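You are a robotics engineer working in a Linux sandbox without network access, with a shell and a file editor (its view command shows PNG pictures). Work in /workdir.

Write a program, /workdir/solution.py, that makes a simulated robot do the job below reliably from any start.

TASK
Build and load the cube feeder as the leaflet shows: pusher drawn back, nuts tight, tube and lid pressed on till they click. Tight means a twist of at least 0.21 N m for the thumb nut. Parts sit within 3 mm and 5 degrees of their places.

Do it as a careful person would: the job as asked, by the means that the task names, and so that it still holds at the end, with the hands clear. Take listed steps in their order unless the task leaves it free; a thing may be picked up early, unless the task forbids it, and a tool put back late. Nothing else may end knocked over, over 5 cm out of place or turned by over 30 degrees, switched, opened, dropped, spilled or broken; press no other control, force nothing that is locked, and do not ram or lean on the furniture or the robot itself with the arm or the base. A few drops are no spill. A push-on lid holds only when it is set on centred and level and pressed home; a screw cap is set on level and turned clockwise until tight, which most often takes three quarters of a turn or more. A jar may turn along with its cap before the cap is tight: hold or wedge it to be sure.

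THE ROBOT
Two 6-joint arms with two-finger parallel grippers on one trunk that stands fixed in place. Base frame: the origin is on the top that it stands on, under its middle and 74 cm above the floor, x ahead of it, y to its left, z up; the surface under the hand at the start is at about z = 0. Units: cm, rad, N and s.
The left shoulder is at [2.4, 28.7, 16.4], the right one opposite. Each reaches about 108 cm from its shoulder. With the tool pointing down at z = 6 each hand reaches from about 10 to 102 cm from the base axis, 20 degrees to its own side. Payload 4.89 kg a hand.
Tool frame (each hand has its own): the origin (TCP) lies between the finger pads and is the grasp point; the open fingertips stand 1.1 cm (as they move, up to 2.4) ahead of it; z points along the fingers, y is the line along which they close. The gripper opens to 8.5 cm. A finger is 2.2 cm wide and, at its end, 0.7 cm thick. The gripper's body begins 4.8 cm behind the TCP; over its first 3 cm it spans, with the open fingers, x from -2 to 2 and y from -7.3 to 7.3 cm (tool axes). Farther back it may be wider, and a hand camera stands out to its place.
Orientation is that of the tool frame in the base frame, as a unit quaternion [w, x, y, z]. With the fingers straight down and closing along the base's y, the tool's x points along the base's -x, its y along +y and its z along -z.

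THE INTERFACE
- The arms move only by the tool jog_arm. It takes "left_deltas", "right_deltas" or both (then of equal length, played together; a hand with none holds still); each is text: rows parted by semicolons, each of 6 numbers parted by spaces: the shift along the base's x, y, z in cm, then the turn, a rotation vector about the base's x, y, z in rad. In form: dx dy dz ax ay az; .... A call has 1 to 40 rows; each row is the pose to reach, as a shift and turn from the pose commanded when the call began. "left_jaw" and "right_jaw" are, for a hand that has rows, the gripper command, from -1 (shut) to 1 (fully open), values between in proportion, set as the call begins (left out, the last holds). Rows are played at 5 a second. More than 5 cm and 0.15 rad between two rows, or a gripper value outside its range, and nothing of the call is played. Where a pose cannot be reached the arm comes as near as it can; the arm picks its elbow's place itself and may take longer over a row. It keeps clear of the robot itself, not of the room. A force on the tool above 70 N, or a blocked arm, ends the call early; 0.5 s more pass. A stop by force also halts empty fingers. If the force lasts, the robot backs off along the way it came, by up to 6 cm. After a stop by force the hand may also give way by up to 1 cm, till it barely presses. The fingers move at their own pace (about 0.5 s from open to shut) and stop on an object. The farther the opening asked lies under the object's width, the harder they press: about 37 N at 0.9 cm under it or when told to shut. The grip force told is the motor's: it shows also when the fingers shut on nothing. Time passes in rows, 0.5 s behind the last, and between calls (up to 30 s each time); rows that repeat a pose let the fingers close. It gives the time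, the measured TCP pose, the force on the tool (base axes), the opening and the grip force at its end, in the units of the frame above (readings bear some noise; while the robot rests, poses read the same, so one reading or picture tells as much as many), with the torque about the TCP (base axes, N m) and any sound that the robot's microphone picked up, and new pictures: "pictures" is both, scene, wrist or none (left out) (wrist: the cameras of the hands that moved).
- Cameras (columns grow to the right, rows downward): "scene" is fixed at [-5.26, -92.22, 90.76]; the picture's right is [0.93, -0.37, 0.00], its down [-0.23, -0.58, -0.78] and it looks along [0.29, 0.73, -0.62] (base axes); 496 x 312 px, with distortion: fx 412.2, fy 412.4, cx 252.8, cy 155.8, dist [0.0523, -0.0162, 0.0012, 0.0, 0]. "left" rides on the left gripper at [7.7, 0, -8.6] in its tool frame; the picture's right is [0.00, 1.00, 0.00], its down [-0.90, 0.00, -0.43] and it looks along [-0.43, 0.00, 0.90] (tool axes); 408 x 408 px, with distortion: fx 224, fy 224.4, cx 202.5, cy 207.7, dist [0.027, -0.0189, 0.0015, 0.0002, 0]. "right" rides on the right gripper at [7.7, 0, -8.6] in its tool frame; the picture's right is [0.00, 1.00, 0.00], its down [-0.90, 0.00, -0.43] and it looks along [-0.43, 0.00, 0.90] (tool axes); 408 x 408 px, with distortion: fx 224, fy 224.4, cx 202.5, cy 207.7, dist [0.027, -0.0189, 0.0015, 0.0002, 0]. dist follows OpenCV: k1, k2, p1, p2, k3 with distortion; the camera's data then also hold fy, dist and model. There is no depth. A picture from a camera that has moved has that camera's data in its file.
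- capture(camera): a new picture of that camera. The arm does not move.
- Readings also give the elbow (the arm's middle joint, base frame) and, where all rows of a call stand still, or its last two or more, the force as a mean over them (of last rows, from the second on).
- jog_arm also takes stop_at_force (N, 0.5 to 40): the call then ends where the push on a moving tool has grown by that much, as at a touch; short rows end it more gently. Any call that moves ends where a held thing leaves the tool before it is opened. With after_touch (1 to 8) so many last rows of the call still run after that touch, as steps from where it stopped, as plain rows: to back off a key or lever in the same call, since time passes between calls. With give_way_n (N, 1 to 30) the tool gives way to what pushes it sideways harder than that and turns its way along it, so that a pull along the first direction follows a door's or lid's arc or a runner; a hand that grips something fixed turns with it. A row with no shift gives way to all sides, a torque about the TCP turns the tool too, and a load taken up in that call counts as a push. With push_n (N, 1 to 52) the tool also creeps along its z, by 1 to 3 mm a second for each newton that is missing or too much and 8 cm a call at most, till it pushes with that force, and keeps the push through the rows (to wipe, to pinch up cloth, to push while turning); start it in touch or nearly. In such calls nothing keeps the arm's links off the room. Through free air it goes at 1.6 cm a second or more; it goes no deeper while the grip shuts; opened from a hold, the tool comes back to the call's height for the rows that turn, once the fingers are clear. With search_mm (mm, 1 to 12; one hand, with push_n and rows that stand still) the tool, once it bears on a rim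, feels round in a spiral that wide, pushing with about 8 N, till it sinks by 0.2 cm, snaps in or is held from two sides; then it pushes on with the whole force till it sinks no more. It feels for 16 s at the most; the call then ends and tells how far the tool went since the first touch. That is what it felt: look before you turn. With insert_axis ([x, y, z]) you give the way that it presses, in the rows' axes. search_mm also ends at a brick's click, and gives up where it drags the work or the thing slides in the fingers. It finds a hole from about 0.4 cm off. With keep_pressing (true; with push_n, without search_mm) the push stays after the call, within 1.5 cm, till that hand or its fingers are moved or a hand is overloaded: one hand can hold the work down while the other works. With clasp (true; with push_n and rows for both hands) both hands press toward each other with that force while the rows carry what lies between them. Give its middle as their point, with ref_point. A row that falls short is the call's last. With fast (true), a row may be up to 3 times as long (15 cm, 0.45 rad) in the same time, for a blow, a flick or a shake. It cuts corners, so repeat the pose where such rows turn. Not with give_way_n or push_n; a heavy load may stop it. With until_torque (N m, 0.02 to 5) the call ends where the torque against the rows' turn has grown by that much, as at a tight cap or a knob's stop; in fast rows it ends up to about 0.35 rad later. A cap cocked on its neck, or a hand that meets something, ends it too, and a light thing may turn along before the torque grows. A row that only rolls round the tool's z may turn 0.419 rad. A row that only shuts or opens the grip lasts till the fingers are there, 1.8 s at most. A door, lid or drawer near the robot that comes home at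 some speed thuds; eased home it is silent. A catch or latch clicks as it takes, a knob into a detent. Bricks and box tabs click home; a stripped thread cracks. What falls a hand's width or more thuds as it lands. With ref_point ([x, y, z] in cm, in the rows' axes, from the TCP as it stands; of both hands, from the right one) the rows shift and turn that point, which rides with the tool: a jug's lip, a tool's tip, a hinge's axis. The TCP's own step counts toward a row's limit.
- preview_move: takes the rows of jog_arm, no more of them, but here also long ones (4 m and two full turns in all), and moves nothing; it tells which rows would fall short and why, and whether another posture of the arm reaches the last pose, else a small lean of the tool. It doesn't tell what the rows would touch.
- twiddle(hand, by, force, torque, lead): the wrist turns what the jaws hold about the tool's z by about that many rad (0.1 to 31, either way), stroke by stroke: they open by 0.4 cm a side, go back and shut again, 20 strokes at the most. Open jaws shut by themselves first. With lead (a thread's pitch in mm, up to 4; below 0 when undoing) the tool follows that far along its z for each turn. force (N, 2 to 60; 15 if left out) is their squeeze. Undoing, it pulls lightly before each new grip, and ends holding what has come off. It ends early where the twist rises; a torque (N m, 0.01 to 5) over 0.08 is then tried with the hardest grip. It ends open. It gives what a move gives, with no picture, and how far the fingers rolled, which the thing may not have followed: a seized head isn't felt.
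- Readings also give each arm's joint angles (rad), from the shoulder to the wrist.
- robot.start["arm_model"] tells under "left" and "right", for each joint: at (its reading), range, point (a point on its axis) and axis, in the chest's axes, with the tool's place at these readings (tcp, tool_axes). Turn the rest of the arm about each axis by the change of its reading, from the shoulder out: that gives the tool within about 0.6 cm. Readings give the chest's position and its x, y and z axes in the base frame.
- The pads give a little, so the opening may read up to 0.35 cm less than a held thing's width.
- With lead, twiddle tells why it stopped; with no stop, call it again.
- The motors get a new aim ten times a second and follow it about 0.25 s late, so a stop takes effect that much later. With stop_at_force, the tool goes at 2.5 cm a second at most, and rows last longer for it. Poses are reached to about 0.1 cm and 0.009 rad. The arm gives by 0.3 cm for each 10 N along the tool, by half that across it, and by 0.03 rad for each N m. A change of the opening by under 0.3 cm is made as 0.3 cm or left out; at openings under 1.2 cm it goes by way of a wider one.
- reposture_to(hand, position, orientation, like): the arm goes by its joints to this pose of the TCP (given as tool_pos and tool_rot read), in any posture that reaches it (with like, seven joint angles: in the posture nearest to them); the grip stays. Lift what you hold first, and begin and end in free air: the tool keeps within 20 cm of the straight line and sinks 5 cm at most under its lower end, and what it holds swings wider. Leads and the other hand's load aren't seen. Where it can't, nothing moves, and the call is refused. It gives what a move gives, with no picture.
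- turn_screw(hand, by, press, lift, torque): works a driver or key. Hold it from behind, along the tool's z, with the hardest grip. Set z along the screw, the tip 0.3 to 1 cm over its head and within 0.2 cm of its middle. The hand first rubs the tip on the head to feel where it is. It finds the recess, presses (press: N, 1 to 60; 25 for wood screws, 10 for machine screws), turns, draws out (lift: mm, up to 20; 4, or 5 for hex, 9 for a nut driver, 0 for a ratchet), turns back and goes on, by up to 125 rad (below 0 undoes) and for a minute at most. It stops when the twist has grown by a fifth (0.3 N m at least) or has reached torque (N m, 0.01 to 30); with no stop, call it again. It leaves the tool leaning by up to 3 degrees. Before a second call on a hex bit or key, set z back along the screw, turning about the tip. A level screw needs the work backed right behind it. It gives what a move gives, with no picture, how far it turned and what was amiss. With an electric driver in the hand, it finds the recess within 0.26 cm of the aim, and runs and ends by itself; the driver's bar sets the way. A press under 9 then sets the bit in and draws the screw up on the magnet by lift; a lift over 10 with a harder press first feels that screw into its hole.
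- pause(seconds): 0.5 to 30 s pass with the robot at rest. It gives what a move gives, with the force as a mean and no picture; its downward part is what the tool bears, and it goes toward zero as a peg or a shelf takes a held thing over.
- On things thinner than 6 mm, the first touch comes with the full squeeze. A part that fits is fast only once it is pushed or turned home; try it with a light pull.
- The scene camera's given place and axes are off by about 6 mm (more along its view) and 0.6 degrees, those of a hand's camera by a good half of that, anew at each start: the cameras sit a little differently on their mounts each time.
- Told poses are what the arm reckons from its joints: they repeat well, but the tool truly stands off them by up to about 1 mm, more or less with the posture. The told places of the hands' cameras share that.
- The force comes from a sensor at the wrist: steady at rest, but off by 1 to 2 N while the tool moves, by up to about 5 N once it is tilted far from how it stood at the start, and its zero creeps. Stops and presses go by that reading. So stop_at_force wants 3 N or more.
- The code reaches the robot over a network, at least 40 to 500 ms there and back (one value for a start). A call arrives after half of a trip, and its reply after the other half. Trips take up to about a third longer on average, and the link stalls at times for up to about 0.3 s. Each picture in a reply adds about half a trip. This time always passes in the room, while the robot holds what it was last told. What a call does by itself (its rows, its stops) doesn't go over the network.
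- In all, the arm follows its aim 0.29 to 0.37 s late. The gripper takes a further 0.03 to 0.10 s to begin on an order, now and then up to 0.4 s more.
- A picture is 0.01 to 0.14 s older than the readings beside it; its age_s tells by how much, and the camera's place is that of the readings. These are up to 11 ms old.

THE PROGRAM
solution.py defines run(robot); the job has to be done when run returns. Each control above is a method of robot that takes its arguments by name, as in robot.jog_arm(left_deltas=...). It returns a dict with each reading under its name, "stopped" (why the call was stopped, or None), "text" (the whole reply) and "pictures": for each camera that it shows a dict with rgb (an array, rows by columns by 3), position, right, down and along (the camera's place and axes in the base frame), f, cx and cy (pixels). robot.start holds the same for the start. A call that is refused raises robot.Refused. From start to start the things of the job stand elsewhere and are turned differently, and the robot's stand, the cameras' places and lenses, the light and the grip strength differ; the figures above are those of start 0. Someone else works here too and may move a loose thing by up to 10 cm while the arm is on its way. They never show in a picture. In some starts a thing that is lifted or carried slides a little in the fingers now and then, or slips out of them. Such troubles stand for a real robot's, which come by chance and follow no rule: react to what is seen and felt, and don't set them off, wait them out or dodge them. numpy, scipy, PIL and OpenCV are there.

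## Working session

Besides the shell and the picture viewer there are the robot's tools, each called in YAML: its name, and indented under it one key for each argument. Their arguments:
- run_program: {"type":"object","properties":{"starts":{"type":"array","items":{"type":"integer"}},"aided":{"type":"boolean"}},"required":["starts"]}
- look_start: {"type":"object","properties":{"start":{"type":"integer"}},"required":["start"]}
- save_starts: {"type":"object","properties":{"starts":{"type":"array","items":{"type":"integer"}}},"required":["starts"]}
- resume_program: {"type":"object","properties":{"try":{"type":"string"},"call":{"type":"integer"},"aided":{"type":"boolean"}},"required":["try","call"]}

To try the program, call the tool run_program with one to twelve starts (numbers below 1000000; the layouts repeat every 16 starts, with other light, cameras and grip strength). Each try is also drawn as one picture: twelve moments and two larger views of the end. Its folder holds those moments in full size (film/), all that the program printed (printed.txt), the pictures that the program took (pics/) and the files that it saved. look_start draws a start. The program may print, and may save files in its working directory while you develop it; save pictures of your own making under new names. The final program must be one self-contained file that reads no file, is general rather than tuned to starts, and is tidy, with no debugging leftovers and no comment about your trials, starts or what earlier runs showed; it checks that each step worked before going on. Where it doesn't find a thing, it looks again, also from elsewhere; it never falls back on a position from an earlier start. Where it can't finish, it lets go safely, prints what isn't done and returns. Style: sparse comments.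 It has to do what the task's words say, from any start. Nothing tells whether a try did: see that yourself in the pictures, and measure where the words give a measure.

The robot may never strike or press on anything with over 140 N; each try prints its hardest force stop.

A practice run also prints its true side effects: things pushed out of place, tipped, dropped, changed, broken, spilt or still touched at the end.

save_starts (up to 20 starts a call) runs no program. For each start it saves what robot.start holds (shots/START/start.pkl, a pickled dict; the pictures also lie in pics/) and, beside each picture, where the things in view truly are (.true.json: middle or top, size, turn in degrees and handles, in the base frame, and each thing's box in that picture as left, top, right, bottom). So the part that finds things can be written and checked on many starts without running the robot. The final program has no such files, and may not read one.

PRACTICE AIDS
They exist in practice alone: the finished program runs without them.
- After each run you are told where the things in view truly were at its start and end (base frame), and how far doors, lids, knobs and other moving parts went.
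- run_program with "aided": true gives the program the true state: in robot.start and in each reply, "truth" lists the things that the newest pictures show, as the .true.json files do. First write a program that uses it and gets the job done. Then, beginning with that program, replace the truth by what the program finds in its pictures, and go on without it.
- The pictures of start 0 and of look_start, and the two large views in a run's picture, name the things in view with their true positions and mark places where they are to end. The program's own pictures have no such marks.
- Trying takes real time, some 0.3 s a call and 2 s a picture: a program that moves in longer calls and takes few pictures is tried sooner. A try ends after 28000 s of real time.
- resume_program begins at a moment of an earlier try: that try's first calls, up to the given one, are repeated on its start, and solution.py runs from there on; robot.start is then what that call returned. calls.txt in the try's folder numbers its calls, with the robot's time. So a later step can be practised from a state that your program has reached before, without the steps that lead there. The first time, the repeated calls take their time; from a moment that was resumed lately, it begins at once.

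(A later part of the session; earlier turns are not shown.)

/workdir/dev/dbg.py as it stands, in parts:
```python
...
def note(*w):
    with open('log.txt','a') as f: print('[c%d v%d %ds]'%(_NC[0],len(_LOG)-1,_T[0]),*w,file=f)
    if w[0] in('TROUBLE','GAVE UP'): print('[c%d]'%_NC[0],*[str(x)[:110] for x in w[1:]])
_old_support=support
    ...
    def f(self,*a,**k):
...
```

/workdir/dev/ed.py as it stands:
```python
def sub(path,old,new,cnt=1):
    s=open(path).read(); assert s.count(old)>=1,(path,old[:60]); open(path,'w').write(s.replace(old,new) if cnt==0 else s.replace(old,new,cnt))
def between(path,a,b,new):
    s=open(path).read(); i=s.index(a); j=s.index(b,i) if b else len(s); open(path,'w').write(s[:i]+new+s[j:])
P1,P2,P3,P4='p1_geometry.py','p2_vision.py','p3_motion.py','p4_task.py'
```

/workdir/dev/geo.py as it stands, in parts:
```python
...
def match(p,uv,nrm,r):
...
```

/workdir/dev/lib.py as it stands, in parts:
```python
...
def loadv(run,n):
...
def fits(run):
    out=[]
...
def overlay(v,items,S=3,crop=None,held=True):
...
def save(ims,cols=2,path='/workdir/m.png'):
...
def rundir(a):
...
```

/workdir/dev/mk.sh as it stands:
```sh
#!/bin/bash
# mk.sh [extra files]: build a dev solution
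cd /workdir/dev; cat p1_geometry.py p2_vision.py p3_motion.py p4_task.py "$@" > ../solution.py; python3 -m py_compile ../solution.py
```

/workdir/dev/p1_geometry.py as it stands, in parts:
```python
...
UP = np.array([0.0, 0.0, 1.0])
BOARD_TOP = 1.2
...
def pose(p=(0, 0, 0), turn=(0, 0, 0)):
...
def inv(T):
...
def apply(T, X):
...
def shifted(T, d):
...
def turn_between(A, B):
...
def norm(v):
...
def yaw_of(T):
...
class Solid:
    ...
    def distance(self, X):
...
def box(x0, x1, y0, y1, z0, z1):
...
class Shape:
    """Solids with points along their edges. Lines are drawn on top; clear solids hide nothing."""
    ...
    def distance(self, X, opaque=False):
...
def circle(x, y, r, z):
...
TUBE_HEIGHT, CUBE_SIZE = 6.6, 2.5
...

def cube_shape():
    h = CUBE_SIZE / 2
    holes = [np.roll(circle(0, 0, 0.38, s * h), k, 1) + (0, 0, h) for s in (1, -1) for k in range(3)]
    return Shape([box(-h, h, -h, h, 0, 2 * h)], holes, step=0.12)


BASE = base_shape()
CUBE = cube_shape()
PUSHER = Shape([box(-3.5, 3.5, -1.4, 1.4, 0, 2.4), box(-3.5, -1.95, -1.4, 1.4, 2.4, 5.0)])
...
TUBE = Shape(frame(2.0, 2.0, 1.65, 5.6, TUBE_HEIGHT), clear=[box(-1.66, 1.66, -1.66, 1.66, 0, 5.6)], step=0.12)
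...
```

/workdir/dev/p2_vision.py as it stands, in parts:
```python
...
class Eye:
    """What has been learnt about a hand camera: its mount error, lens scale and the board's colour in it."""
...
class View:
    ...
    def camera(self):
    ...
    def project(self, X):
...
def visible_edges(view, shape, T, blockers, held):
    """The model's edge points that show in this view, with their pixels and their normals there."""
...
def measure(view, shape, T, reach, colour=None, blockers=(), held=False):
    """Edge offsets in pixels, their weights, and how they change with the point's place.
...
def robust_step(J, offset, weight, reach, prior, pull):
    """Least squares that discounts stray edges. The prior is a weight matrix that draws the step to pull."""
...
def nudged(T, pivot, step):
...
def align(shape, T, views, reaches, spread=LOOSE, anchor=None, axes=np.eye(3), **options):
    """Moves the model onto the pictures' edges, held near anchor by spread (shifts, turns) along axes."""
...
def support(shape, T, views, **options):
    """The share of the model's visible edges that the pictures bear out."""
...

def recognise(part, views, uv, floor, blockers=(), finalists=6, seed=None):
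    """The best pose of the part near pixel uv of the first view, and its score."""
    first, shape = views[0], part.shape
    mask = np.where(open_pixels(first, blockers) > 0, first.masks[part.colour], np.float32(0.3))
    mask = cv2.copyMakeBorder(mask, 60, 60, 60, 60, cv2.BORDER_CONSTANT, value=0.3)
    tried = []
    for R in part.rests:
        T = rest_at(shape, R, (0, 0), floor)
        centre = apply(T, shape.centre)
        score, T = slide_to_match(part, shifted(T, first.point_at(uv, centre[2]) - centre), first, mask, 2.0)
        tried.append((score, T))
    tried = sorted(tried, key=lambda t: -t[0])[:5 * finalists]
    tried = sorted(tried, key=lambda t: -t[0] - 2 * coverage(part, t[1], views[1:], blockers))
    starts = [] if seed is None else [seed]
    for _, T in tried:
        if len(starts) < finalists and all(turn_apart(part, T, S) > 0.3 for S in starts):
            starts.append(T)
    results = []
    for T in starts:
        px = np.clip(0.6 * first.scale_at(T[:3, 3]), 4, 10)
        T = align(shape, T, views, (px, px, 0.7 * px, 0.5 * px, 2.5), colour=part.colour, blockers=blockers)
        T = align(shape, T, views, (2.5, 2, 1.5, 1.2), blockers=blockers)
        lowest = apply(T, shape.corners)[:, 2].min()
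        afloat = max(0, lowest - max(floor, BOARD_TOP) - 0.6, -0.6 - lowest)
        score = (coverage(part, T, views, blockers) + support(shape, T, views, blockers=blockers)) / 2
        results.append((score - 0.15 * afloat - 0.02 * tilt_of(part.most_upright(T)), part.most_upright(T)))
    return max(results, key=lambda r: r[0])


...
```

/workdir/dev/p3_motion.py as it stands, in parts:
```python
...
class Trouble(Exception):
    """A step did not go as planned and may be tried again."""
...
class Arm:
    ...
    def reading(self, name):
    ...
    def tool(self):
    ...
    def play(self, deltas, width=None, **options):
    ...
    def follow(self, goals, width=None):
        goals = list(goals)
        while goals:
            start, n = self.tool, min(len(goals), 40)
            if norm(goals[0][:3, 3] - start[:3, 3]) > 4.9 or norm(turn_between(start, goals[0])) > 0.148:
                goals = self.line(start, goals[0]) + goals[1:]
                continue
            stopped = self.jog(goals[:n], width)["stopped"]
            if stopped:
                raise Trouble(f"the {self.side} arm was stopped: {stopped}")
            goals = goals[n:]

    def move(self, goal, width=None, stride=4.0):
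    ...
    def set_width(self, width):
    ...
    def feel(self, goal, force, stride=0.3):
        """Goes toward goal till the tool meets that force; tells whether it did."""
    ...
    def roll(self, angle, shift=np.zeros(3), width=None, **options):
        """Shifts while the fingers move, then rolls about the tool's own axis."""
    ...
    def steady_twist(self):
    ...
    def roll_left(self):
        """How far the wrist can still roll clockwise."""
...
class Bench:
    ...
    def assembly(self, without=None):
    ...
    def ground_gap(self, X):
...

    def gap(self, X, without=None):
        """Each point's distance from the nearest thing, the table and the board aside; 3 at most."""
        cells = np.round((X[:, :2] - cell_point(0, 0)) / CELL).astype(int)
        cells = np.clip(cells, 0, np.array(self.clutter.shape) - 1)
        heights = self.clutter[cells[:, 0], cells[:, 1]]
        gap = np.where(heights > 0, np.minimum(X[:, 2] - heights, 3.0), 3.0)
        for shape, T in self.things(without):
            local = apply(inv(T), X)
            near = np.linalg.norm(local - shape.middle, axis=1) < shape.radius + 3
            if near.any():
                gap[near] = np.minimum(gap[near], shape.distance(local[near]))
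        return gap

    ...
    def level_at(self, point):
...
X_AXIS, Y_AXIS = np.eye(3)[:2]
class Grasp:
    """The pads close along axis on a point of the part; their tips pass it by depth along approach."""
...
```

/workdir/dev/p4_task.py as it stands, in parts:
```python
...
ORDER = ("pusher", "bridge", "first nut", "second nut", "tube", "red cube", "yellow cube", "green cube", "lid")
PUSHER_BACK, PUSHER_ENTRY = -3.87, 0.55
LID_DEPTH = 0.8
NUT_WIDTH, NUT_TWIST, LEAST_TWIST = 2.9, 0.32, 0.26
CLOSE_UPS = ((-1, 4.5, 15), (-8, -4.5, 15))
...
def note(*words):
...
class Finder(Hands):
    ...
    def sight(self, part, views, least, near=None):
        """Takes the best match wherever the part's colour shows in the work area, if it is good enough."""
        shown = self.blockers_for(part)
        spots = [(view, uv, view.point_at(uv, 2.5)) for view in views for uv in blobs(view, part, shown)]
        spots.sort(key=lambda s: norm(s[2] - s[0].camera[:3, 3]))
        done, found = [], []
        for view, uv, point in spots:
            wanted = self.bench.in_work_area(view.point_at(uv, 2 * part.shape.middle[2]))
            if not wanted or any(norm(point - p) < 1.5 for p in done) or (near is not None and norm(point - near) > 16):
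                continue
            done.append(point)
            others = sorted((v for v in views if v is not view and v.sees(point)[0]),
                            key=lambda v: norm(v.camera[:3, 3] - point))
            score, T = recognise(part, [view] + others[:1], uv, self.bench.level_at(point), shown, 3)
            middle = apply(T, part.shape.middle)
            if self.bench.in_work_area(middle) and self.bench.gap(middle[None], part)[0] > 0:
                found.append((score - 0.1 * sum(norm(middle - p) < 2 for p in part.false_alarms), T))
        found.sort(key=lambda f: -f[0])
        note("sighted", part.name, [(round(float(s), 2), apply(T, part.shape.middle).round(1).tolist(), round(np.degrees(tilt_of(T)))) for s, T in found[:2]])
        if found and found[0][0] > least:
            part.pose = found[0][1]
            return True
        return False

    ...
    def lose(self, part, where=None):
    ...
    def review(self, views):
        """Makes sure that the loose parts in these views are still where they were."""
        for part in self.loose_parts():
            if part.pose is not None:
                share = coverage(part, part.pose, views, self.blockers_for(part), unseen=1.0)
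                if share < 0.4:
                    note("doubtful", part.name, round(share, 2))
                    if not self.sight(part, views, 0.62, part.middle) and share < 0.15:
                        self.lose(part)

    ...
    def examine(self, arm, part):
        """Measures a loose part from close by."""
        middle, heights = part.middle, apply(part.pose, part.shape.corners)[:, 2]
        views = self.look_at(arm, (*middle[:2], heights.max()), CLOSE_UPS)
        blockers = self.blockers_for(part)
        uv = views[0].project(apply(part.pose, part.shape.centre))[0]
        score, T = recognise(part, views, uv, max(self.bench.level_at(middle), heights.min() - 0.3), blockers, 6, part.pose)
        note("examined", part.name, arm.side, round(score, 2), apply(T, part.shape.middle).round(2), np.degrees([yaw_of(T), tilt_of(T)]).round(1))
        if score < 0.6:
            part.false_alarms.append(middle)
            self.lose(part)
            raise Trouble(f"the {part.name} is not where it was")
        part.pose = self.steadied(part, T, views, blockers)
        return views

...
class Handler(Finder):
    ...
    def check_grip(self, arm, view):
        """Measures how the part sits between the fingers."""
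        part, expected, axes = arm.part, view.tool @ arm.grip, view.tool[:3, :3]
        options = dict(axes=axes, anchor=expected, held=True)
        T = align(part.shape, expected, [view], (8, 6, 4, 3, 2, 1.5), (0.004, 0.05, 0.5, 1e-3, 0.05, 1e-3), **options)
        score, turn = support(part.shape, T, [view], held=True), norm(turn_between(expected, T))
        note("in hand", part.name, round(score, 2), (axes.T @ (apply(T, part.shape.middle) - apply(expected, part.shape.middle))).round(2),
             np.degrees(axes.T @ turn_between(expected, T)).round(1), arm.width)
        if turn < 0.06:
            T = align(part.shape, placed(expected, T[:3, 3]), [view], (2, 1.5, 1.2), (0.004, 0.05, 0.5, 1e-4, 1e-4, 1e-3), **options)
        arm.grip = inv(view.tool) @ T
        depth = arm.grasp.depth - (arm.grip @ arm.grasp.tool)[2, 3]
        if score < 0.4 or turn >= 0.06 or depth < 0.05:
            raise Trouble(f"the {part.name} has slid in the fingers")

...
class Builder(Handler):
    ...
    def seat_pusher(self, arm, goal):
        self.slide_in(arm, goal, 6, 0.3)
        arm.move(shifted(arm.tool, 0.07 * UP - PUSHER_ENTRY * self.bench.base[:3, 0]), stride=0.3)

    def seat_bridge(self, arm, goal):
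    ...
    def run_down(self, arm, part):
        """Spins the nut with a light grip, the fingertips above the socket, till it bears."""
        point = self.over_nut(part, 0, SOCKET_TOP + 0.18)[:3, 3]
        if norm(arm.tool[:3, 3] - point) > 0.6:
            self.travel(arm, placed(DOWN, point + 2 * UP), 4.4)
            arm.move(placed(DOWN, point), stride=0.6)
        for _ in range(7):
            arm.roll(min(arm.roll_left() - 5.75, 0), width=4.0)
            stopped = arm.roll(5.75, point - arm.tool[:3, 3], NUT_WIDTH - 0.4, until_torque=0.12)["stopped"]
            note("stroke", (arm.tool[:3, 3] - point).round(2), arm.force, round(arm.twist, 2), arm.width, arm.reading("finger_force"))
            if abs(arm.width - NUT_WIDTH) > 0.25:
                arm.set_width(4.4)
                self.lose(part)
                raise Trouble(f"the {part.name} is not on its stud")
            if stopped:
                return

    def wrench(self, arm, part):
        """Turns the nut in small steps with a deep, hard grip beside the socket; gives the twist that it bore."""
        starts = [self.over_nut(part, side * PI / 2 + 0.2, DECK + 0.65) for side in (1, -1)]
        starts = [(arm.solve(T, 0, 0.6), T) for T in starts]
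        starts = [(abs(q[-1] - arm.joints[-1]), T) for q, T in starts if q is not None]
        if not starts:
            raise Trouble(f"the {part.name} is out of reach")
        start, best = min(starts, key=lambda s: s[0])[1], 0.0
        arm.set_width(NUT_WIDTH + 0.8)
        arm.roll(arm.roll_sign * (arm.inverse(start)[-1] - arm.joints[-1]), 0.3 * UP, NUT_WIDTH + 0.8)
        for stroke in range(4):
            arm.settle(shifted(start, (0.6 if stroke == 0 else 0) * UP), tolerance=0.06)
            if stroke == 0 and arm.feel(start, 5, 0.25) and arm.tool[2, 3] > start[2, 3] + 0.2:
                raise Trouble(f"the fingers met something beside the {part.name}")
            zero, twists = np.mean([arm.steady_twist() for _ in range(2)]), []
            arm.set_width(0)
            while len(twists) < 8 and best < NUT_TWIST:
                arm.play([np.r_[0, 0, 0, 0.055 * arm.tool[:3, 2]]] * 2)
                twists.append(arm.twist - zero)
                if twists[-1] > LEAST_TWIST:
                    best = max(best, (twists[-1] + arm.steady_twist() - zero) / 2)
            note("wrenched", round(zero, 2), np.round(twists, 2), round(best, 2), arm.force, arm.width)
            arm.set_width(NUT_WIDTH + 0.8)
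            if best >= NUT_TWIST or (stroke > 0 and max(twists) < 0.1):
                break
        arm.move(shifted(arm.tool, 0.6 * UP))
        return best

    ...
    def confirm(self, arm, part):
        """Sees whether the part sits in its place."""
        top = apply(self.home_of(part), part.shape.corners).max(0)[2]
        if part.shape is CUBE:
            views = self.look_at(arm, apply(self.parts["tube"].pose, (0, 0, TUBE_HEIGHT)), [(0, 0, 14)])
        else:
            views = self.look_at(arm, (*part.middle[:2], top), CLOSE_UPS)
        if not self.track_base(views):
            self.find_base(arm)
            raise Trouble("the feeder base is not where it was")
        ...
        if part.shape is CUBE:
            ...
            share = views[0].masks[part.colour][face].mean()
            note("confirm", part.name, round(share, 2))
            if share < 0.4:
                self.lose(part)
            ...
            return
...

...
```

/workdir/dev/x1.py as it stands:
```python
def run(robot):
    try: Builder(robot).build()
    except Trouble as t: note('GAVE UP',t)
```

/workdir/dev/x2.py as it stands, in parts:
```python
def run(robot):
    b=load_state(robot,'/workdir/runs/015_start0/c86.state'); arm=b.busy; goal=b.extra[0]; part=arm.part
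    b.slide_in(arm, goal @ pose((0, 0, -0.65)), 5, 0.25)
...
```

```bash
cd /workdir/runs; grep "calib\|base seen" 018_start3/log.txt | cut -c1-170 | head -4; echo; sed -n '/second nut has moved/,+3p' 018_start1/log.txt | cut -c1-150; grep -B4 "second nut has moved" 018_start1/log.txt | cut -c1-150; grep " lid" 018_start1/log.txt | head -9| cut -c1-150; echo; grep -h "in hand" 018_start[147]/log.txt | cut -c1-120 | awk '!s[$6 $7 $1]++' | head -42; grep -h "confirm" 018_start[147]/log.txt | cut -c1-120; grep -h "wrenched" 018_start[147]/log.txt | cut -c1-150
```

```text
[c10 v3 18s] base seen [0.84, 0.84, 0.6, 0.61]
[c20 v8 39s] calibrated right [0.68 0.21 0.3  0.48 0.72] [0.151 0.056 0.187] [0.51 0.54 1.03] 1.0 [42.01  2.54  1.2 ] [ -0.09   0.63 176.65]
[c31 v12 63s] base seen [0.86, 0.86, 0.72, 0.62]
[c41 v17 83s] calibrated right [0.61 0.2  0.31 0.48 0.7 ] [0.149 0.067 0.201] [0.47 0.48 1.34] 1.0001 [41.99  2.56  1.2 ] [ -0.1    0.49 176.36]

[c166 v41 334s] TROUBLE the second nut has moved
[c169 v42 338s] base 0.77 [-0.029  0.023  0.   ] 0.05
[c169 v42 338s] doubtful second nut 0.0
[c169 v42 338s] sighted second nut [(0.88, [30.8, 1.3, 2.9], 13)]
[c158 v37 323s] tracked first nut 0.81 [ 0.02 -0.02  0.  ] -5.6
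[c160 v38 326s] base 0.82 [0.122 0.054 0.   ] -0.05
[c164 v40 332s] examined second nut left 0.85 [24.7  -3.1   2.01] [9.5 1.2]
[c166 v41 334s] above second nut 0.19 [0.01 0.03 0.  ] lean 0 depth 0.4 w 2.9
[c166 v41 334s] TROUBLE the second nut has moved
[c31 v13 63s] sighted lid [(0.74, [51.1, -36.2, 2.3], 15), (0.74, [50.7, -36.1, 0.8], 165)]
[c350 v76 646s] examined lid right 0.77 [ 51.1  -36.17   2.21] [12.  14.3]
[c352 v77 654s] above lid 0.65 [ 0.06  0.02 -0.  ] lean 14 depth 0.6 w 1.85
[c355 v77 659s] gripped lid 2.0 35.5 [-0.1  0.6  1.5]
[c358 v77 665s] set down lid [ 0.04 -0.    0.16]
[c364 v79 674s] examined lid right 0.82 [ 44.48 -34.01   1.09] [-142.1  177.2]
[c368 v81 681s] examined lid right 0.82 [ 44.45 -34.03   1.14] [ 32.1 177.7]
[c372 v83 687s] examined lid right 0.81 [ 44.47 -34.03   1.08] [-145.1  178.3]
[c376 v85 694s] examined lid right 0.81 [ 44.47 -34.     1.11] [-120.7  177.8]

[c45 v18 110s] in hand pusher 0.75 [ 0.   -0.01  0.02] [ 0.   2.1 -0. ] 2.81
[c83 v28 177s] in hand bridge 0.76 [-0.   -0.01 -0.11] [ 0.  -0.2 -0. ] 4.22
[c110 v35 219s] in hand first nut 0.82 [ 0.    0.02 -0.1 ] [ 0.  -0.3 -0. ] 2.89
[c181 v46 361s] in hand second nut 0.74 [0.   0.01 0.02] [-0.  -1.8  0. ] 2.89
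[c272 v53 527s] in hand tube 0.66 [ 0.    0.01 -0.03] [ 0.  -0.6 -0. ] 4.0
[c296 v60 562s] in hand red cube 0.7 [-0.    0.03  0.01] [0.  1.1 0. ] 2.48
[c317 v66 597s] in hand yellow cube 0.75 [-0.    0.04  0.24] [0.  2.4 0. ] 2.48
[c337 v72 627s] in hand green cube 0.76 [-0.    0.   -0.16] [0.  0.5 0. ] 2.52
[c45 v18 105s] in hand pusher 0.8 [-0.   -0.04 -0.03] [ 0.  -0.3  0. ] 2.8
[c86 v28 166s] in hand bridge 0.65 [-0.    0.02 -0.15] [-0.   0.2  0. ] 4.2
[c112 v35 204s] in hand first nut 0.75 [ 0.    0.02 -0.09] [ 0.  -0.1  0. ] 2.88
[c202 v45 370s] in hand second nut 0.75 [-0.    0.02 -0.11] [-0.   0.4  0. ] 2.88
[c274 v52 505s] in hand tube 0.61 [ 0.    0.04 -0.04] [ 0.  -0.7 -0. ] 4.0
[c318 v62 570s] in hand red cube 0.56 [-0.   -0.02 -0.08] [ 0.  -1.4 -0. ] 2.52
[c343 v68 601s] in hand yellow cube 0.67 [-0.    0.03  0.  ] [0.  3.8 0. ] 2.52
[c363 v73 630s] in hand yellow cube 0.69 [-0.   -0.01  0.02] [0.  4.5 0. ] 2.48
[c383 v78 657s] in hand yellow cube 0.64 [-0.   -0.    0.07] [ 0.   5.1 -0. ] 2.48
[c403 v83 686s] in hand yellow cube 0.69 [-0.    0.02  0.03] [0. 5. 0.] 2.48
[c423 v88 714s] in hand yellow cube 0.67 [-0.    0.01  0.14] [ 0.   5.4 -0. ] 2.48
[c444 v93 744s] in hand yellow cube 0.69 [-0.    0.02  0.04] [0.  3.9 0. ] 2.52
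[c464 v98 772s] in hand yellow cube 0.64 [-0.    0.01  0.04] [ 0.   4.1 -0. ] 2.48
[c46 v18 112s] in hand pusher 0.71 [-0.   -0.04 -0.11] [-0.   1.2  0. ] 2.81
[c83 v28 173s] in hand bridge 0.66 [-0.   -0.03 -0.08] [-0.  -0.3 -0. ] 4.19
[c108 v35 214s] in hand first nut 0.73 [-0.    0.06 -0.02] [0.  0.1 0. ] 2.87
[c212 v42 389s] in hand second nut 0.72 [-0.    0.05 -0.03] [ 0. -0. -0.] 2.87
[c370 v55 632s] in hand tube 0.66 [ 0.    0.05 -0.1 ] [-0.  -0.1  0. ] 3.99
[c409 v65 694s] in hand red cube 0.71 [-0.    0.04  0.09] [-0.   4.2  0. ] 2.48
[c430 v70 731s] in hand red cube 0.65 [-0.   -0.01  0.09] [-0.   4.4 -0. ] 2.48
[c450 v75 761s] in hand red cube 0.67 [-0.   -0.03  0.04] [-0.   3.6 -0. ] 2.51
[c485 v83 814s] in hand red cube 0.68 [-0.   -0.02  0.07] [-0.   4.7 -0. ] 2.48
[c505 v88 844s] in hand red cube 0.67 [0.   0.01 0.07] [-0.   4.2 -0. ] 2.51
[c525 v93 875s] in hand red cube 0.59 [-0.   -0.01  0.01] [ 0.   4.5 -0. ] 2.51
[c545 v98 904s] in hand red cube 0.66 [-0.   -0.02  0.02] [-0.   4.3 -0. ] 2.51
[c55 v20 126s] confirm pusher 0.86 [ 0.07  0.01 -0.02] [ 0.6 -0.1]
[c95 v30 194s] confirm bridge 0.74 [0.03 0.03 0.09] [0.2 0.1]
[c158 v37 323s] confirm first nut 0.83 [0.02 0.03 0.04] [ 1.1 -6. ]
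[c257 v48 499s] confirm second nut 0.77 [ 0.02 -0.02  0.07] [ 0.5 -3.4]
[c282 v55 541s] confirm tube 0.75 [-0.17 -0.02  0.12] [ 0.1 -0.3]
[c303 v61 572s] confirm red cube 0.42
[c323 v67 605s] confirm yellow cube 1.0
[c344 v73 636s] confirm green cube 0.99
[c56 v20 120s] confirm pusher 0.75 [ 0.11  0.04 -0.05] [ 0.3 -0.1]
[c96 v30 181s] confirm bridge 0.78 [-0.    0.01  0.08] [ 0.3 -0. ]
[c173 v37 317s] confirm first nut 0.85 [0.01 0.01 0.06] [ 0.5 -3.2]
[c259 v47 479s] confirm second nut 0.84 [-0.   -0.01  0.07] [ 0.7 -1.1]
[c290 v54 524s] confirm tube 0.71 [-0.01 -0.05  0.07] [ 0.4 -0.1]
[c329 v63 582s] confirm red cube 1.0
[c55 v20 124s] confirm pusher 0.81 [ 0.06 -0.03 -0.07] [ 0.4 -0.3]
[c94 v30 186s] confirm bridge 0.74 [-0.05  0.02  0.07] [0.1 0.1]
[c198 v37 359s] confirm first nut 0.76 [0.01 0.02 0.03] [ 0.  -3.4]
[c327 v44 563s] confirm second nut 0.78 [0.03 0.01 0.1 ] [ 0.7 -5.4]
[c381 v57 647s] confirm tube 0.84 [-0.03  0.03  0.08] [0.3 0.2]
[c140 v35 298s] wrenched 0.0 [0.06 0.15 0.25 0.14 0.16 0.09 0.27 0.28] 0.19 [-0.2 -0.3  0.3] 2.89
[c151 v35 311s] wrenched 0.02 [0.35 0.35 0.44] 0.34 [-1.2  0.6  1. ] 2.96
[c203 v46 398s] wrenched 0.0 [0.01 0.01 0.03 0.02 0.03 0.03 0.03 0.03] 0.0 [-0.8 -3.6 -0.1] 2.92
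[c216 v46 414s] wrenched -0.0 [0.02 0.03 0.03 0.02 0.02 0.01 0.02 0.03] 0.0 [-0.6 -0.2  0.4] 2.96
[c241 v46 476s] wrenched 0.01 [0.14 0.16 0.22 0.2  0.2  0.18 0.06 0.11] 0.0 [-0.3 -0.8  0.2] 2.92
[c250 v46 487s] wrenched 0.0 [0.28 0.38] 0.33 [-0.1  0.2  0.4] 2.92
[c143 v35 280s] wrenched -0.0 [0.11 0.1  0.12 0.02 0.1  0.16 0.21 0.26] 0.17 [ 0.4 -1.2  0. ] 2.92
[c159 v35 298s] wrenched -0.0 [0.3  0.27 0.31 0.21 0.14 0.08 0.06 0.12] 0.31 [-0.4  0.5  0.6] 2.92
[c166 v35 307s] wrenched -0.02 [0.45] 0.37 [-0.3  0.8  1.2] 2.92
[c231 v45 443s] wrenched 0.02 [0.09 0.13 0.07 0.08 0.11 0.19 0.16 0.25] 0.0 [-0.1 -0.4  0.2] 2.92
[c245 v45 460s] wrenched 0.0 [0.29 0.25 0.22 0.23 0.13 0.13 0.03 0.17] 0.21 [-0.4 -3.3  0.7] 2.92
[c252 v45 468s] wrenched -0.0 [0.4] 0.33 [0.2 0.5 0.5] 2.92
[c142 v35 293s] wrenched 0.0 [0.22 0.15 0.18 0.16 0.15 0.13 0.27 0.29] 0.21 [0.2 0.3 1.1] 2.9
[c157 v35 310s] wrenched 0.01 [0.26 0.28 0.18 0.18 0.19 0.1  0.07 0.16] 0.22 [ 5.1  0.8 -0.5] 2.9
[c175 v35 331s] wrenched 0.0 [0.34 0.33 0.27 0.24 0.24 0.16 0.17 0.09] 0.26 [1.1 0.2 0.1] 2.97
[c191 v35 349s] wrenched -0.0 [0.4  0.3  0.23 0.27 0.24 0.24 0.21 0.15] 0.3 [ 0.1  0.2 -0.1] 2.97
[c239 v42 454s] wrenched 0.0 [0.03 0.01 0.03 0.02 0.01 0.01 0.01 0.01] 0.0 [ 0.6  0.8 -0.5] 3.0
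[c253 v42 470s] wrenched -0.01 [ 0.04 -0.01  0.04  0.01  0.01  0.03  0.01  0.02] 0.0 [ 1.3 -0.5  0. ] 3.0
[c273 v42 500s] wrenched -0.0 [0.16 0.18 0.19 0.17 0.16 0.1  0.23 0.28] 0.2 [0.3 0.6 1.4] 2.9
[c287 v42 516s] wrenched 0.0 [0.28 0.26 0.23 0.24 0.21 0.14 0.15 0.1 ] 0.22 [0.2 0.6 1.8] 2.9
[c303 v42 535s] wrenched 0.01 [0.34 0.32 0.33 0.19 0.25 0.19 0.21 0.11] 0.28 [ 0.8 -0.2  1.3] 2.97
[c320 v42 554s] wrenched -0.01 [0.28 0.39 0.32 0.29 0.24 0.18 0.21 0.15] 0.31 [0.  1.2 1. ] 2.97
```

```bash
cd /workdir/dev; cat > tc.py <<'E'
from lib import *
ims=[]
r=rundir('018_start4')
for n,kind in ((62,'CUBE'),(68,'CUBE'),(73,'CUBE')):
    v=loadv(r,n); T=[f for f in fits(r) if f[0]==kind and n in f[2]][-1][1]
    c=v.project(apply(T,CUBE.middle))[0].astype(int)
    ims.append(overlay(v,[(CUBE,T)] if n!=73 else [],3,(c[0]-68,c[1]-68,c[0]+68,c[1]+68)))
v=loadv(r,63); B=[f for f in fits(r) if f[0]=='BASE' and 63 in f[2]][-1][1]
c=v.project(apply(B,(1.2,0,9)))[0].astype(int); ims.append(overlay(v,[],3,(c[0]-68,c[1]-68,c[0]+68,c[1]+68)))
r=rundir('018_start3'); B=pose((42,2.5,1.2),(0,0,np.radians(178)))
for n in (5,6):
    v=loadv(r,n); ims.append(overlay(v,[(BASE,B)],1))
save(ims,3)
E
python3 tc.py; grep -h "stroke\|until\|torque grew" ../runs/018_start1/log.txt | cut -c1-110 | sed -n 1,16p
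```

```text
[c115 v35 236s] stroke [-0.01  0.04 -0.13] [ 1.5  2.  -2.1] -0.0 2.89 14.0
[c117 v35 247s] stroke [ 0.01 -0.   -0.09] [ 1.8  3.9 -0.2] 0.02 2.92 13.8
[c119 v35 257s] stroke [ 0.05  0.02 -0.05] [ 0.1 -0.2 -0.5] -0.02 2.92 13.4
[c121 v35 267s] stroke [ 0.    0.02 -0.09] [ 0.7  3.2 -0.2] 0.03 2.92 14.0
[c123 v35 277s]    > jog_arm stopped in row 18 (left hand): the torque grew by the amount asked; the commanded
[c123 v35 277s] stroke [ 0.01  0.02 -0.03] [-0.8  0.6  0.8] -0.13 2.92 14.1
[c187 v46 379s]    > jog_arm stopped in row 16 (left hand): the torque grew by the amount asked; the commanded
[c187 v46 379s] stroke [-0.07 -0.02 -0.09] [-0.1  0.3 -0.1] -0.03 2.92 13.9
[c220 v46 426s] stroke [-0.04 -0.02 -0.06] [-0.1 -0.6  0. ] 0.02 2.92 13.6
[c222 v46 436s] stroke [-0.08  0.01 -0.1 ] [-3.7  2.1  0. ] 0.03 2.92 13.8
[c224 v46 447s] stroke [-0.05 -0.01 -0.05] [ 0.3  0.1 -0.1] 0.01 2.92 13.6
[c226 v46 458s]    > jog_arm stopped in row 18 (left hand): the torque grew by the amount asked; the commanded
[c226 v46 458s] stroke [-0.02 -0.02 -0.07] [-0.4 -0.7  0.2] -0.15 2.89 13.4
```

View /workdir/m.png

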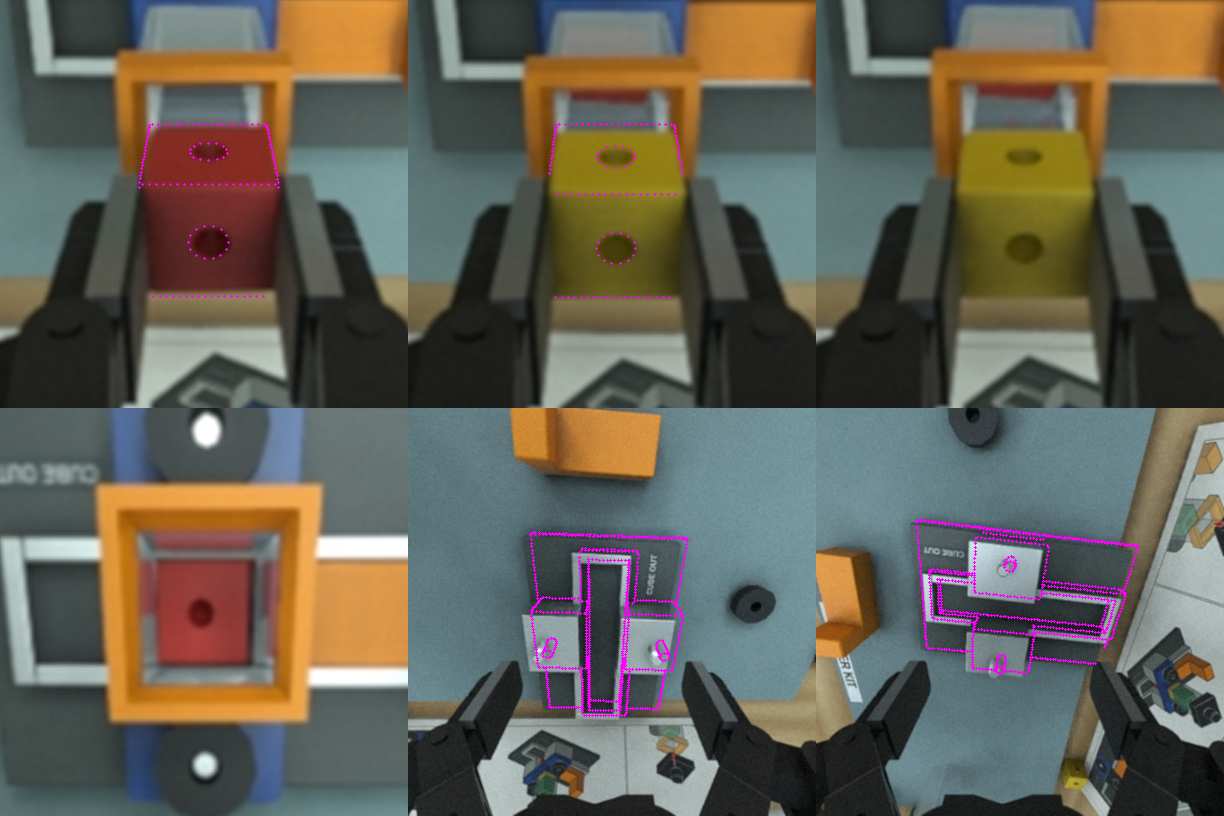

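```bash
cd /workdir/dev; python3 - <<'E'
from ed import *
between(P2,'def calibrate(','# ---------------------------------------------------------------- maps','''def best_shift(view, shape, T, reach, blockers=()):
    """The shift in pixels that lays most of the model's edges on edges of the picture."""
    _, uv, normals = visible_edges(view, shape, T, blockers, False)
    if len(uv) < 25:
        return np.zeros(2)
    image = cv2.GaussianBlur(view.image, (0, 0), 1.0)
    gx, gy = cv2.Sobel(image, -1, 1, 0) / 8, cv2.Sobel(image, -1, 0, 1) / 8
    shifts = np.array(list(itertools.product(np.arange(-reach, reach + 0.1, 1.0), repeat=2)), np.float32)
    at = (uv[None, ::2] + shifts[:, None]).astype(np.float32)
    across = sum(cv2.remap(g, at, None, cv2.INTER_LINEAR) * normals[::2, k, None] for k, g in enumerate((gx, gy)))
    return shifts[np.sqrt(np.minimum(np.linalg.norm(across, axis=2), 25)).sum(1).argmax()]


def calibrate(eye, shape, T, views, height_spread):
    """Fits the camera's mount and lens scale along with the pose of a thing seen from several sides."""
    anchor = T
    spread = np.r_[3, 3, height_spread, 0.01, 0.01, 1, 0.5, 0.5, 0.7, 0.01, 0.01, 0.01, 0.003]
    for reach in (18, 12, 8, 5, 4, 3, 2, 1.5, 1.2, 1.2):
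        pivot, rows = apply(T, shape.middle), []
        for view in views:
            X, offset, weight, slope, radial = measure(view, shape, T, reach)
            if reach > 6:
                offset = visible_edges(view, shape, T, (), False)[2] @ best_shift(view, shape, T, reach)
                weight = np.full(len(X), 0.1)
            own_slope, Y = slope @ view.camera[:3, :3], apply(inv(view.camera), X)
            rows.append((np.c_[slope, np.cross(X - pivot, slope), -own_slope, -np.cross(Y, own_slope), radial],
                         offset, 0.1 * weight))
        pull = np.r_[apply(anchor, shape.middle) - pivot, turn_between(T, anchor),
                     -eye.mount[:3, 3], turn_between(eye.mount, np.eye(4)), 1 - eye.zoom]
        step = robust_step(*map(np.concatenate, zip(*rows)), reach, np.diag(1 / spread ** 2), pull)
        T = nudged(T, pivot, step)
        eye.mount = eye.mount @ pose(step[6:9], step[9:12])
        eye.zoom += step[12]
    return T


''')
E
cat > tcal.py <<'E'
from lib import *
import time
np.set_printoptions(suppress=True)
rng=np.random.default_rng(0)
for r,ns,B in (('018_start3',range(4,9),(42,2.5,178)),('018_start7',range(4,9),(42.4,-5.4,-5)),('018_start1',range(9,14),(37,-10,-90))):
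    vs=[loadv(rundir(r),n) for n in ns]
    for k in range(4):
        e=Eye()
        for v in vs: v.eye=e
        T=pose((B[0]+k*.3*rng.normal(),B[1]+k*.3*rng.normal(),1.2),(0,0,np.radians(B[2]+k*.5*rng.normal())))
        t=time.time(); T=calibrate(e,BASE,T,vs,0.02)
        print(r,np.round([support(BASE,T,[v]) for v in vs],2),e.mount[:3,3].round(2),np.degrees(turn_between(np.eye(4),e.mount)).round(2),T[:2,3].round(2),np.degrees(yaw_of(T)).round(1),round(time.time()-t,1))
E
python3 tcal.py
cat > tcube.py <<'E'
from lib import *
np.set_printoptions(suppress=True,linewidth=200)
import re
data=[]
for r in ('018_start1','018_start4','018_start7'):
    for l in open(rundir(r)+'/log.txt'):
        m=re.match(r'\[c\d+ v(\d+) .*in hand \w+ cube',l)
        if m: data.append(loadv(rundir(r),int(m[1])))
G=Grasp((0,0,2.0),X_AXIS,2.5,-UP,0.5)
for a,hr in ((1.25,.38),(1.22,.38),(1.2,.38),(1.18,.38),(1.2,.35),(1.18,.35),(1.2,.32)):
    h=1.25
    holes = [np.roll(circle(0, 0, hr, s * h), k, 1) + (0, 0, h) for s in (1, -1) for k in range(3)]
    S=Shape([box(-a,a,-a,a,h-a,h+a)],holes,step=.12); out=[]
    for v in data:
        E=v.tool@inv(G.tool); ax=v.tool[:3,:3]
        T=align(S,E,[v],(8,6,4,3,2,1.5),(0.004,0.05,0.5,1e-3,0.05,1e-3),axes=ax,anchor=E,held=True)
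        out.append((support(S,T,[v],held=True),(ax.T@(apply(T,S.middle)-apply(E,S.middle)))[2],np.degrees(ax.T@turn_between(E,T))[1]))
    out=np.array(out); print(a,hr,out.mean(0).round(2),out.std(0).round(2),out[:,2].round(0))
E
python3 tcube.py
```

```text
018_start3 [0.77 0.71 0.69 0.68 0.73] [ 0.37 -0.29  0.14] [-0.2   0.38 -0.53] [42.05  2.43] 178.1 1.4
018_start3 [0.77 0.71 0.68 0.68 0.73] [ 0.38 -0.29  0.14] [-0.2   0.37 -0.52] [42.05  2.43] 178.1 1.5
018_start3 [0.77 0.71 0.68 0.68 0.73] [ 0.38 -0.29  0.14] [-0.2   0.37 -0.52] [42.05  2.43] 178.1 1.3
018_start3 [0.77 0.71 0.68 0.68 0.73] [ 0.37 -0.29  0.14] [-0.2   0.38 -0.53] [42.05  2.43] 178.1 1.3
018_start7 [0.81 0.72 0.81 0.77 0.79] [ 0.22 -0.08 -0.1 ] [-0.12 -0.13  0.14] [42.44 -5.36] -4.9 1.4
018_start7 [0.81 0.72 0.81 0.77 0.79] [ 0.22 -0.08 -0.1 ] [-0.12 -0.13  0.14] [42.44 -5.36] -4.9 1.5
018_start7 [0.81 0.72 0.81 0.77 0.79] [ 0.22 -0.08 -0.1 ] [-0.12 -0.13  0.14] [42.44 -5.36] -4.9 1.4
018_start7 [0.81 0.72 0.81 0.77 0.79] [ 0.22 -0.08 -0.1 ] [-0.12 -0.13  0.14] [42.44 -5.36] -4.9 1.5
018_start1 [0.83 0.77 0.76 0.76 0.75] [ 0.26 -0.35 -0.74] [-0.31 -0.07  0.08] [ 37.02 -10.06] -89.8 1.2
018_start1 [0.83 0.76 0.76 0.76 0.75] [ 0.26 -0.35 -0.74] [-0.31 -0.07  0.08] [ 37.02 -10.06] -89.8 1.2
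018_start1 [0.84 0.76 0.76 0.76 0.75] [ 0.26 -0.35 -0.74] [-0.31 -0.07  0.09] [ 37.02 -10.06] -89.8 1.1
018_start1 [0.84 0.76 0.76 0.76 0.75] [ 0.26 -0.35 -0.74] [-0.31 -0.07  0.09] [ 37.02 -10.06] -89.8 1.1
1.25 0.38 [0.67 0.05 3.45] [0.05 0.1  1.72] [ 1.  3.  0. -1.  4.  4.  5.  4.  5.  5.  4.  4.  5.  3.  4.  4.  5.  4.]
1.22 0.38 [ 0.71 -0.01  1.94] [0.06 0.1  0.99] [ 2.  2.  1. -1.  1.  2.  3.  3.  4.  2.  2.  2.  2.  2.  2.  2.  2.  2.]
1.2 0.38 [ 0.76 -0.01  1.82] [0.03 0.1  0.88] [ 2.  3.  2. -1.  1.  2.  2.  3.  3.  2.  2.  2.  2.  1.  2.  1.  2.  2.]
1.18 0.38 [ 0.67 -0.02  1.84] [0.05 0.12 0.89] [ 2.  4.  2. -1.  1.  1.  2.  2.  3.  2.  2.  2.  2.  2.  2.  1.  2.  2.]
1.2 0.35 [ 0.8  -0.01  1.73] [0.03 0.1  0.84] [ 2.  3.  2. -1.  1.  2.  2.  3.  3.  2.  2.  2.  2.  1.  2.  1.  2.  1.]
1.18 0.35 [ 0.7  -0.01  1.85] [0.06 0.12 0.88] [ 2.  4.  2. -1.  1.  2.  2.  3.  3.  2.  2.  2.  2.  2.  2.  1.  2.  2.]
1.2 0.32 [ 0.78 -0.01  1.78] [0.04 0.1  0.86] [ 2.  3.  2. -1.  1.  2.  2.  3.  3.  2.  2.  2.  2.  1.  2.  1.  2.  1.]
```

```bash
cd /workdir/dev; python3 - <<'E'
from ed import *
between(P1,'def cube_shape','BASE = base_shape','''def cube_shape():
    h = CUBE_SIZE / 2
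    a = h - 0.045  # the rounded edges show a little inside the faces
    holes = [np.roll(circle(0, 0, 0.35, s * h), k, 1) + (0, 0, h) for s in (1, -1) for k in range(3)]
    return Shape([box(-a, a, -a, a, h - a, h + a)], holes, step=0.12)


''')
sub(P2,'def recognise(part, views, uv, floor, blockers=(), finalists=6, seed=None):','def recognise(part, views, uv, floor, bed_gap, blockers, finalists, seed=None):')
sub(P2,'''        lowest = apply(T, shape.corners)[:, 2].min()
        afloat = max(0, lowest - max(floor, BOARD_TOP) - 0.6, -0.6 - lowest)
''','''        gap = bed_gap(apply(T, shape.hull))
        afloat = max(0, gap - 0.5, -2 * (gap + 0.3))
''')
sub(P3,'''    def gap(self, X, without=None):''','''    def bed_gap(self, X):
        """How far these points float over, or sink into, what a loose part may lie on."""
        return min([self.ground_gap(X).min()] + [shape.distance(apply(inv(T), X)).min() for shape, T in self.assembly()])

    def gap(self, X, without=None):''')
sub(P4,'uv, self.bench.level_at(point), shown, 3)','uv, self.bench.level_at(point), self.bench.bed_gap, shown, 3)')
sub(P4,'''        score, T = recognise(part, views, uv, max(self.bench.level_at(middle), heights.min() - 0.3), blockers, 6, part.pose)
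''','''        floor = max(self.bench.level_at(middle), heights.min() - 0.3)
        score, T = recognise(part, views, uv, floor, self.bench.bed_gap, blockers, 6, part.pose)
''')
sub(P4,'if turn < 0.06:','if turn < 0.09:'); sub(P4,'turn >= 0.06','turn >= 0.09')
sub(P4,'(0.004, 0.05, 0.5, 1e-3, 0.05, 1e-3)','(0.008, 0.05, 0.5, 1e-3, 0.05, 1e-3)')
sub(P4,'''        arm.move(shifted(arm.tool, 0.07 * UP - PUSHER_ENTRY * self.bench.base[:3, 0]), stride=0.3)
''','''        arm.move(shifted(arm.tool, 0.07 * UP))
        arm.feel(shifted(arm.tool, -(PUSHER_ENTRY + 0.35) * self.bench.base[:3, 0]), 3, 0.12)
        note("drawn back", apply(inv(self.bench.base), (arm.tool @ arm.grip)[:3, 3]).round(2), arm.force)
''')
sub(P4,'PUSHER_BACK, PUSHER_ENTRY = -3.87, 0.55','PUSHER_BACK, PUSHER_ENTRY = -3.9, 0.55')
sub(P4,'''        for _ in range(7):
            arm.roll(min(arm.roll_left() - 5.75, 0), width=4.0)
            stopped = arm.roll(5.75, point - arm.tool[:3, 3], NUT_WIDTH - 0.4, until_torque=0.12)["stopped"]
''','''        stroke, turned = 5.75, 0.0
        for _ in range(10):
            arm.roll(min(arm.roll_left() - stroke, 0), width=4.0)
            left = arm.roll_left()
            stopped = arm.roll(stroke, point - arm.tool[:3, 3], NUT_WIDTH - 0.4, until_torque=0.12)["stopped"]
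            turned += left - arm.roll_left()
''')
sub(P4,'''arm.width, arm.reading("finger_force"))
            if abs(arm.width''','''arm.width, round(left - arm.roll_left(), 1), round(turned, 1))
            if abs(arm.width''')
sub(P4,'''            if stopped:
                return

    def wrench''','''            if stopped and (turned > RUN_DOWN or left - arm.roll_left() < 1.5):
                return

    def wrench''')
sub(P4,'NUT_WIDTH, NUT_TWIST, LEAST_TWIST = 2.9, 0.32, 0.26','NUT_WIDTH, RUN_DOWN, NUT_TWIST, LEAST_TWIST = 2.9, 25.0, 0.31, 0.26')
between(P4,'            zero, twists = np.mean','        arm.move(shifted(arm.tool, 0.6 * UP))','''            zero, twists = arm.steady_twist(), []
            arm.set_width(0)
            while len(twists) < 6 and max(twists, default=0) < NUT_TWIST:
                arm.play([np.r_[0, 0, 0, 0.075 * arm.tool[:3, 2]]] * 2)
                twists.append(arm.twist - zero)
            best = max(best, *twists)
            note("wrenched", round(zero, 2), np.round(twists, 2), arm.force, arm.width)
            arm.set_width(NUT_WIDTH + 0.8)
            if not 0.07 < best < NUT_TWIST:
                break
''')
E
cat > th.py <<'E'
from lib import *
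np.set_printoptions(suppress=True,linewidth=200)
import re
for r in ('015_start0','015_start10','018_start1','018_start4'):
    F=fits(rundir(r))
    for l in open(rundir(r)+('/log.txt' if r>'016' else '/printed.txt')):
        m=re.match(r'\[c\d+ v(\d+) .*(?:confirm|tracked) (\w+) cube [\d.]+( \[|$)',l)
        if not m: continue
        n=int(m[1]); v=loadv(rundir(r),n); B=[f for f in F if f[0]=='BASE' and n in f[2]][-1][1]
        k=['red','yellow','green'].index(m[2]); chute=B@pose((1.2,0,0))
        bl=[(TUBE,chute@pose((0,0,4.5)))]
        out=[]
        for dz in (0,1.2,2.3,3.5):
            H=chute@pose((0,0,1+2.5*k+dz))
            T=align(CUBE,H,[v],(3,2,1.5,1.2),(.1,.1,.3,.01,.01,.1),blockers=bl)
            out.append((round(support(CUBE,T,[v],blockers=bl),2),round((inv(chute)@T)[2,3]-1-2.5*k,1)))
        print(r,m[2],[(float(a),float(b)) for a,b in out])
E
python3 th.py
```

```text
015_start0 red [(0.66, 0.8), (0.67, 1.2), (0.87, 3.1), (0.89, 3.3)]
015_start0 yellow [(0.88, 0.4), (0.87, 0.6), (0.68, 1.5), (0.51, 3.5)]
015_start0 green [(0.86, -0.1), (0.68, 0.9), (0.65, 2.3), (0.65, 3.1)]
015_start10 red [(0.71, 1.1), (0.85, 1.6), (0.87, 3.1), (0.89, 3.3)]
015_start10 yellow [(0.79, 0.6), (0.8, 0.9), (0.75, 1.8), (0.66, 3.7)]
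015_start10 green [(0.82, -0.0), (0.66, 1.8), (0.69, 2.7), (0.7, 3.0)]
018_start1 red [(0.7, 0.4), (0.65, 1.5), (0.87, 3.2), (0.9, 3.4)]
018_start1 yellow [(0.94, -0.1), (0.81, 1.1), (0.81, 2.3), (0.64, 3.2)]
018_start1 green [(0.9, 0.6), (0.69, 1.4), (0.81, 1.8), (0.8, 3.7)]
018_start4 red [(0.47, 0.5), (0.87, 2.0), (0.78, 3.3), (0.87, 3.6)]
```

```bash
cd /workdir/dev; python3 - <<'E'
from ed import *
sub(P4,'(0, 0, TUBE_HEIGHT)), [(0, 0, 14)])','(0, 0, TUBE_HEIGHT)), [(0, 2.2, 14), (0, -2.2, 14)])')
sub(P4,'''            note("confirm", part.name, round(share, 2))
''','''            fits = [align(CUBE, shifted(home, z * UP), views, (3, 2, 1.5, 1.2), (0.1, 0.1, 0.3, 0.01, 0.01, 0.1), blockers=blockers)
                    for z in (0, 1.2, 2.3, 3.5)]
            note("confirm", part.name, round(share, 2), np.round([(support(CUBE, T, views, blockers=blockers), T[2, 3] - home[2, 3]) for T in fits], 2).tolist())
''')
sub(P4,'if share < 0.4:\n                self.lose(part)\n                raise Trouble(f"the {part.name} is not in the tube")','if share < 0.15:\n                self.lose(part)\n                raise Trouble(f"the {part.name} is not in the tube")')
sub('dbg.py',"    if w[0] in('TROUBLE','GAVE UP')","    if w[0] in('TROUBLE','GAVE UP') and not(w[0]=='TROUBLE' and _SEEN.count(str(w[1])[:30])>1 or _SEEN.append(str(w[1])[:30]))")
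sub('dbg.py',"_LOG=[]","_LOG=[]; _SEEN=[]")
E
cat > tred.py <<'E'
from lib import *
r=rundir('018_start1'); v=loadv(r,61); B=[f for f in fits(r) if f[0]=='BASE' and 61 in f[2]][-1][1]
c=v.project(apply(B,(1.2,0,3.5)))[0].astype(int)
print(v.rgb[c[1]-8:c[1]+9:4,c[0]-8:c[0]+9:4].tolist(), v.eye.tint)
E
python3 tred.py; ./mk.sh dbg.py x1.py
```

```text
[[[83, 52, 46], [81, 53, 47], [82, 54, 48], [82, 55, 49], [82, 55, 49]], [[86, 55, 49], [86, 56, 50], [64, 29, 25], [66, 34, 30], [85, 59, 52]], [[90, 56, 50], [89, 58, 52], [53, 14, 10], [43, 6, 3], [84, 58, 52]], [[91, 56, 50], [87, 55, 49], [70, 33, 29], [75, 44, 39], [82, 56, 49]], [[91, 55, 47], [87, 54, 47], [88, 54, 47], [85, 53, 47], [84, 55, 49]]] [-0.11348486 -0.1075325 ]
```

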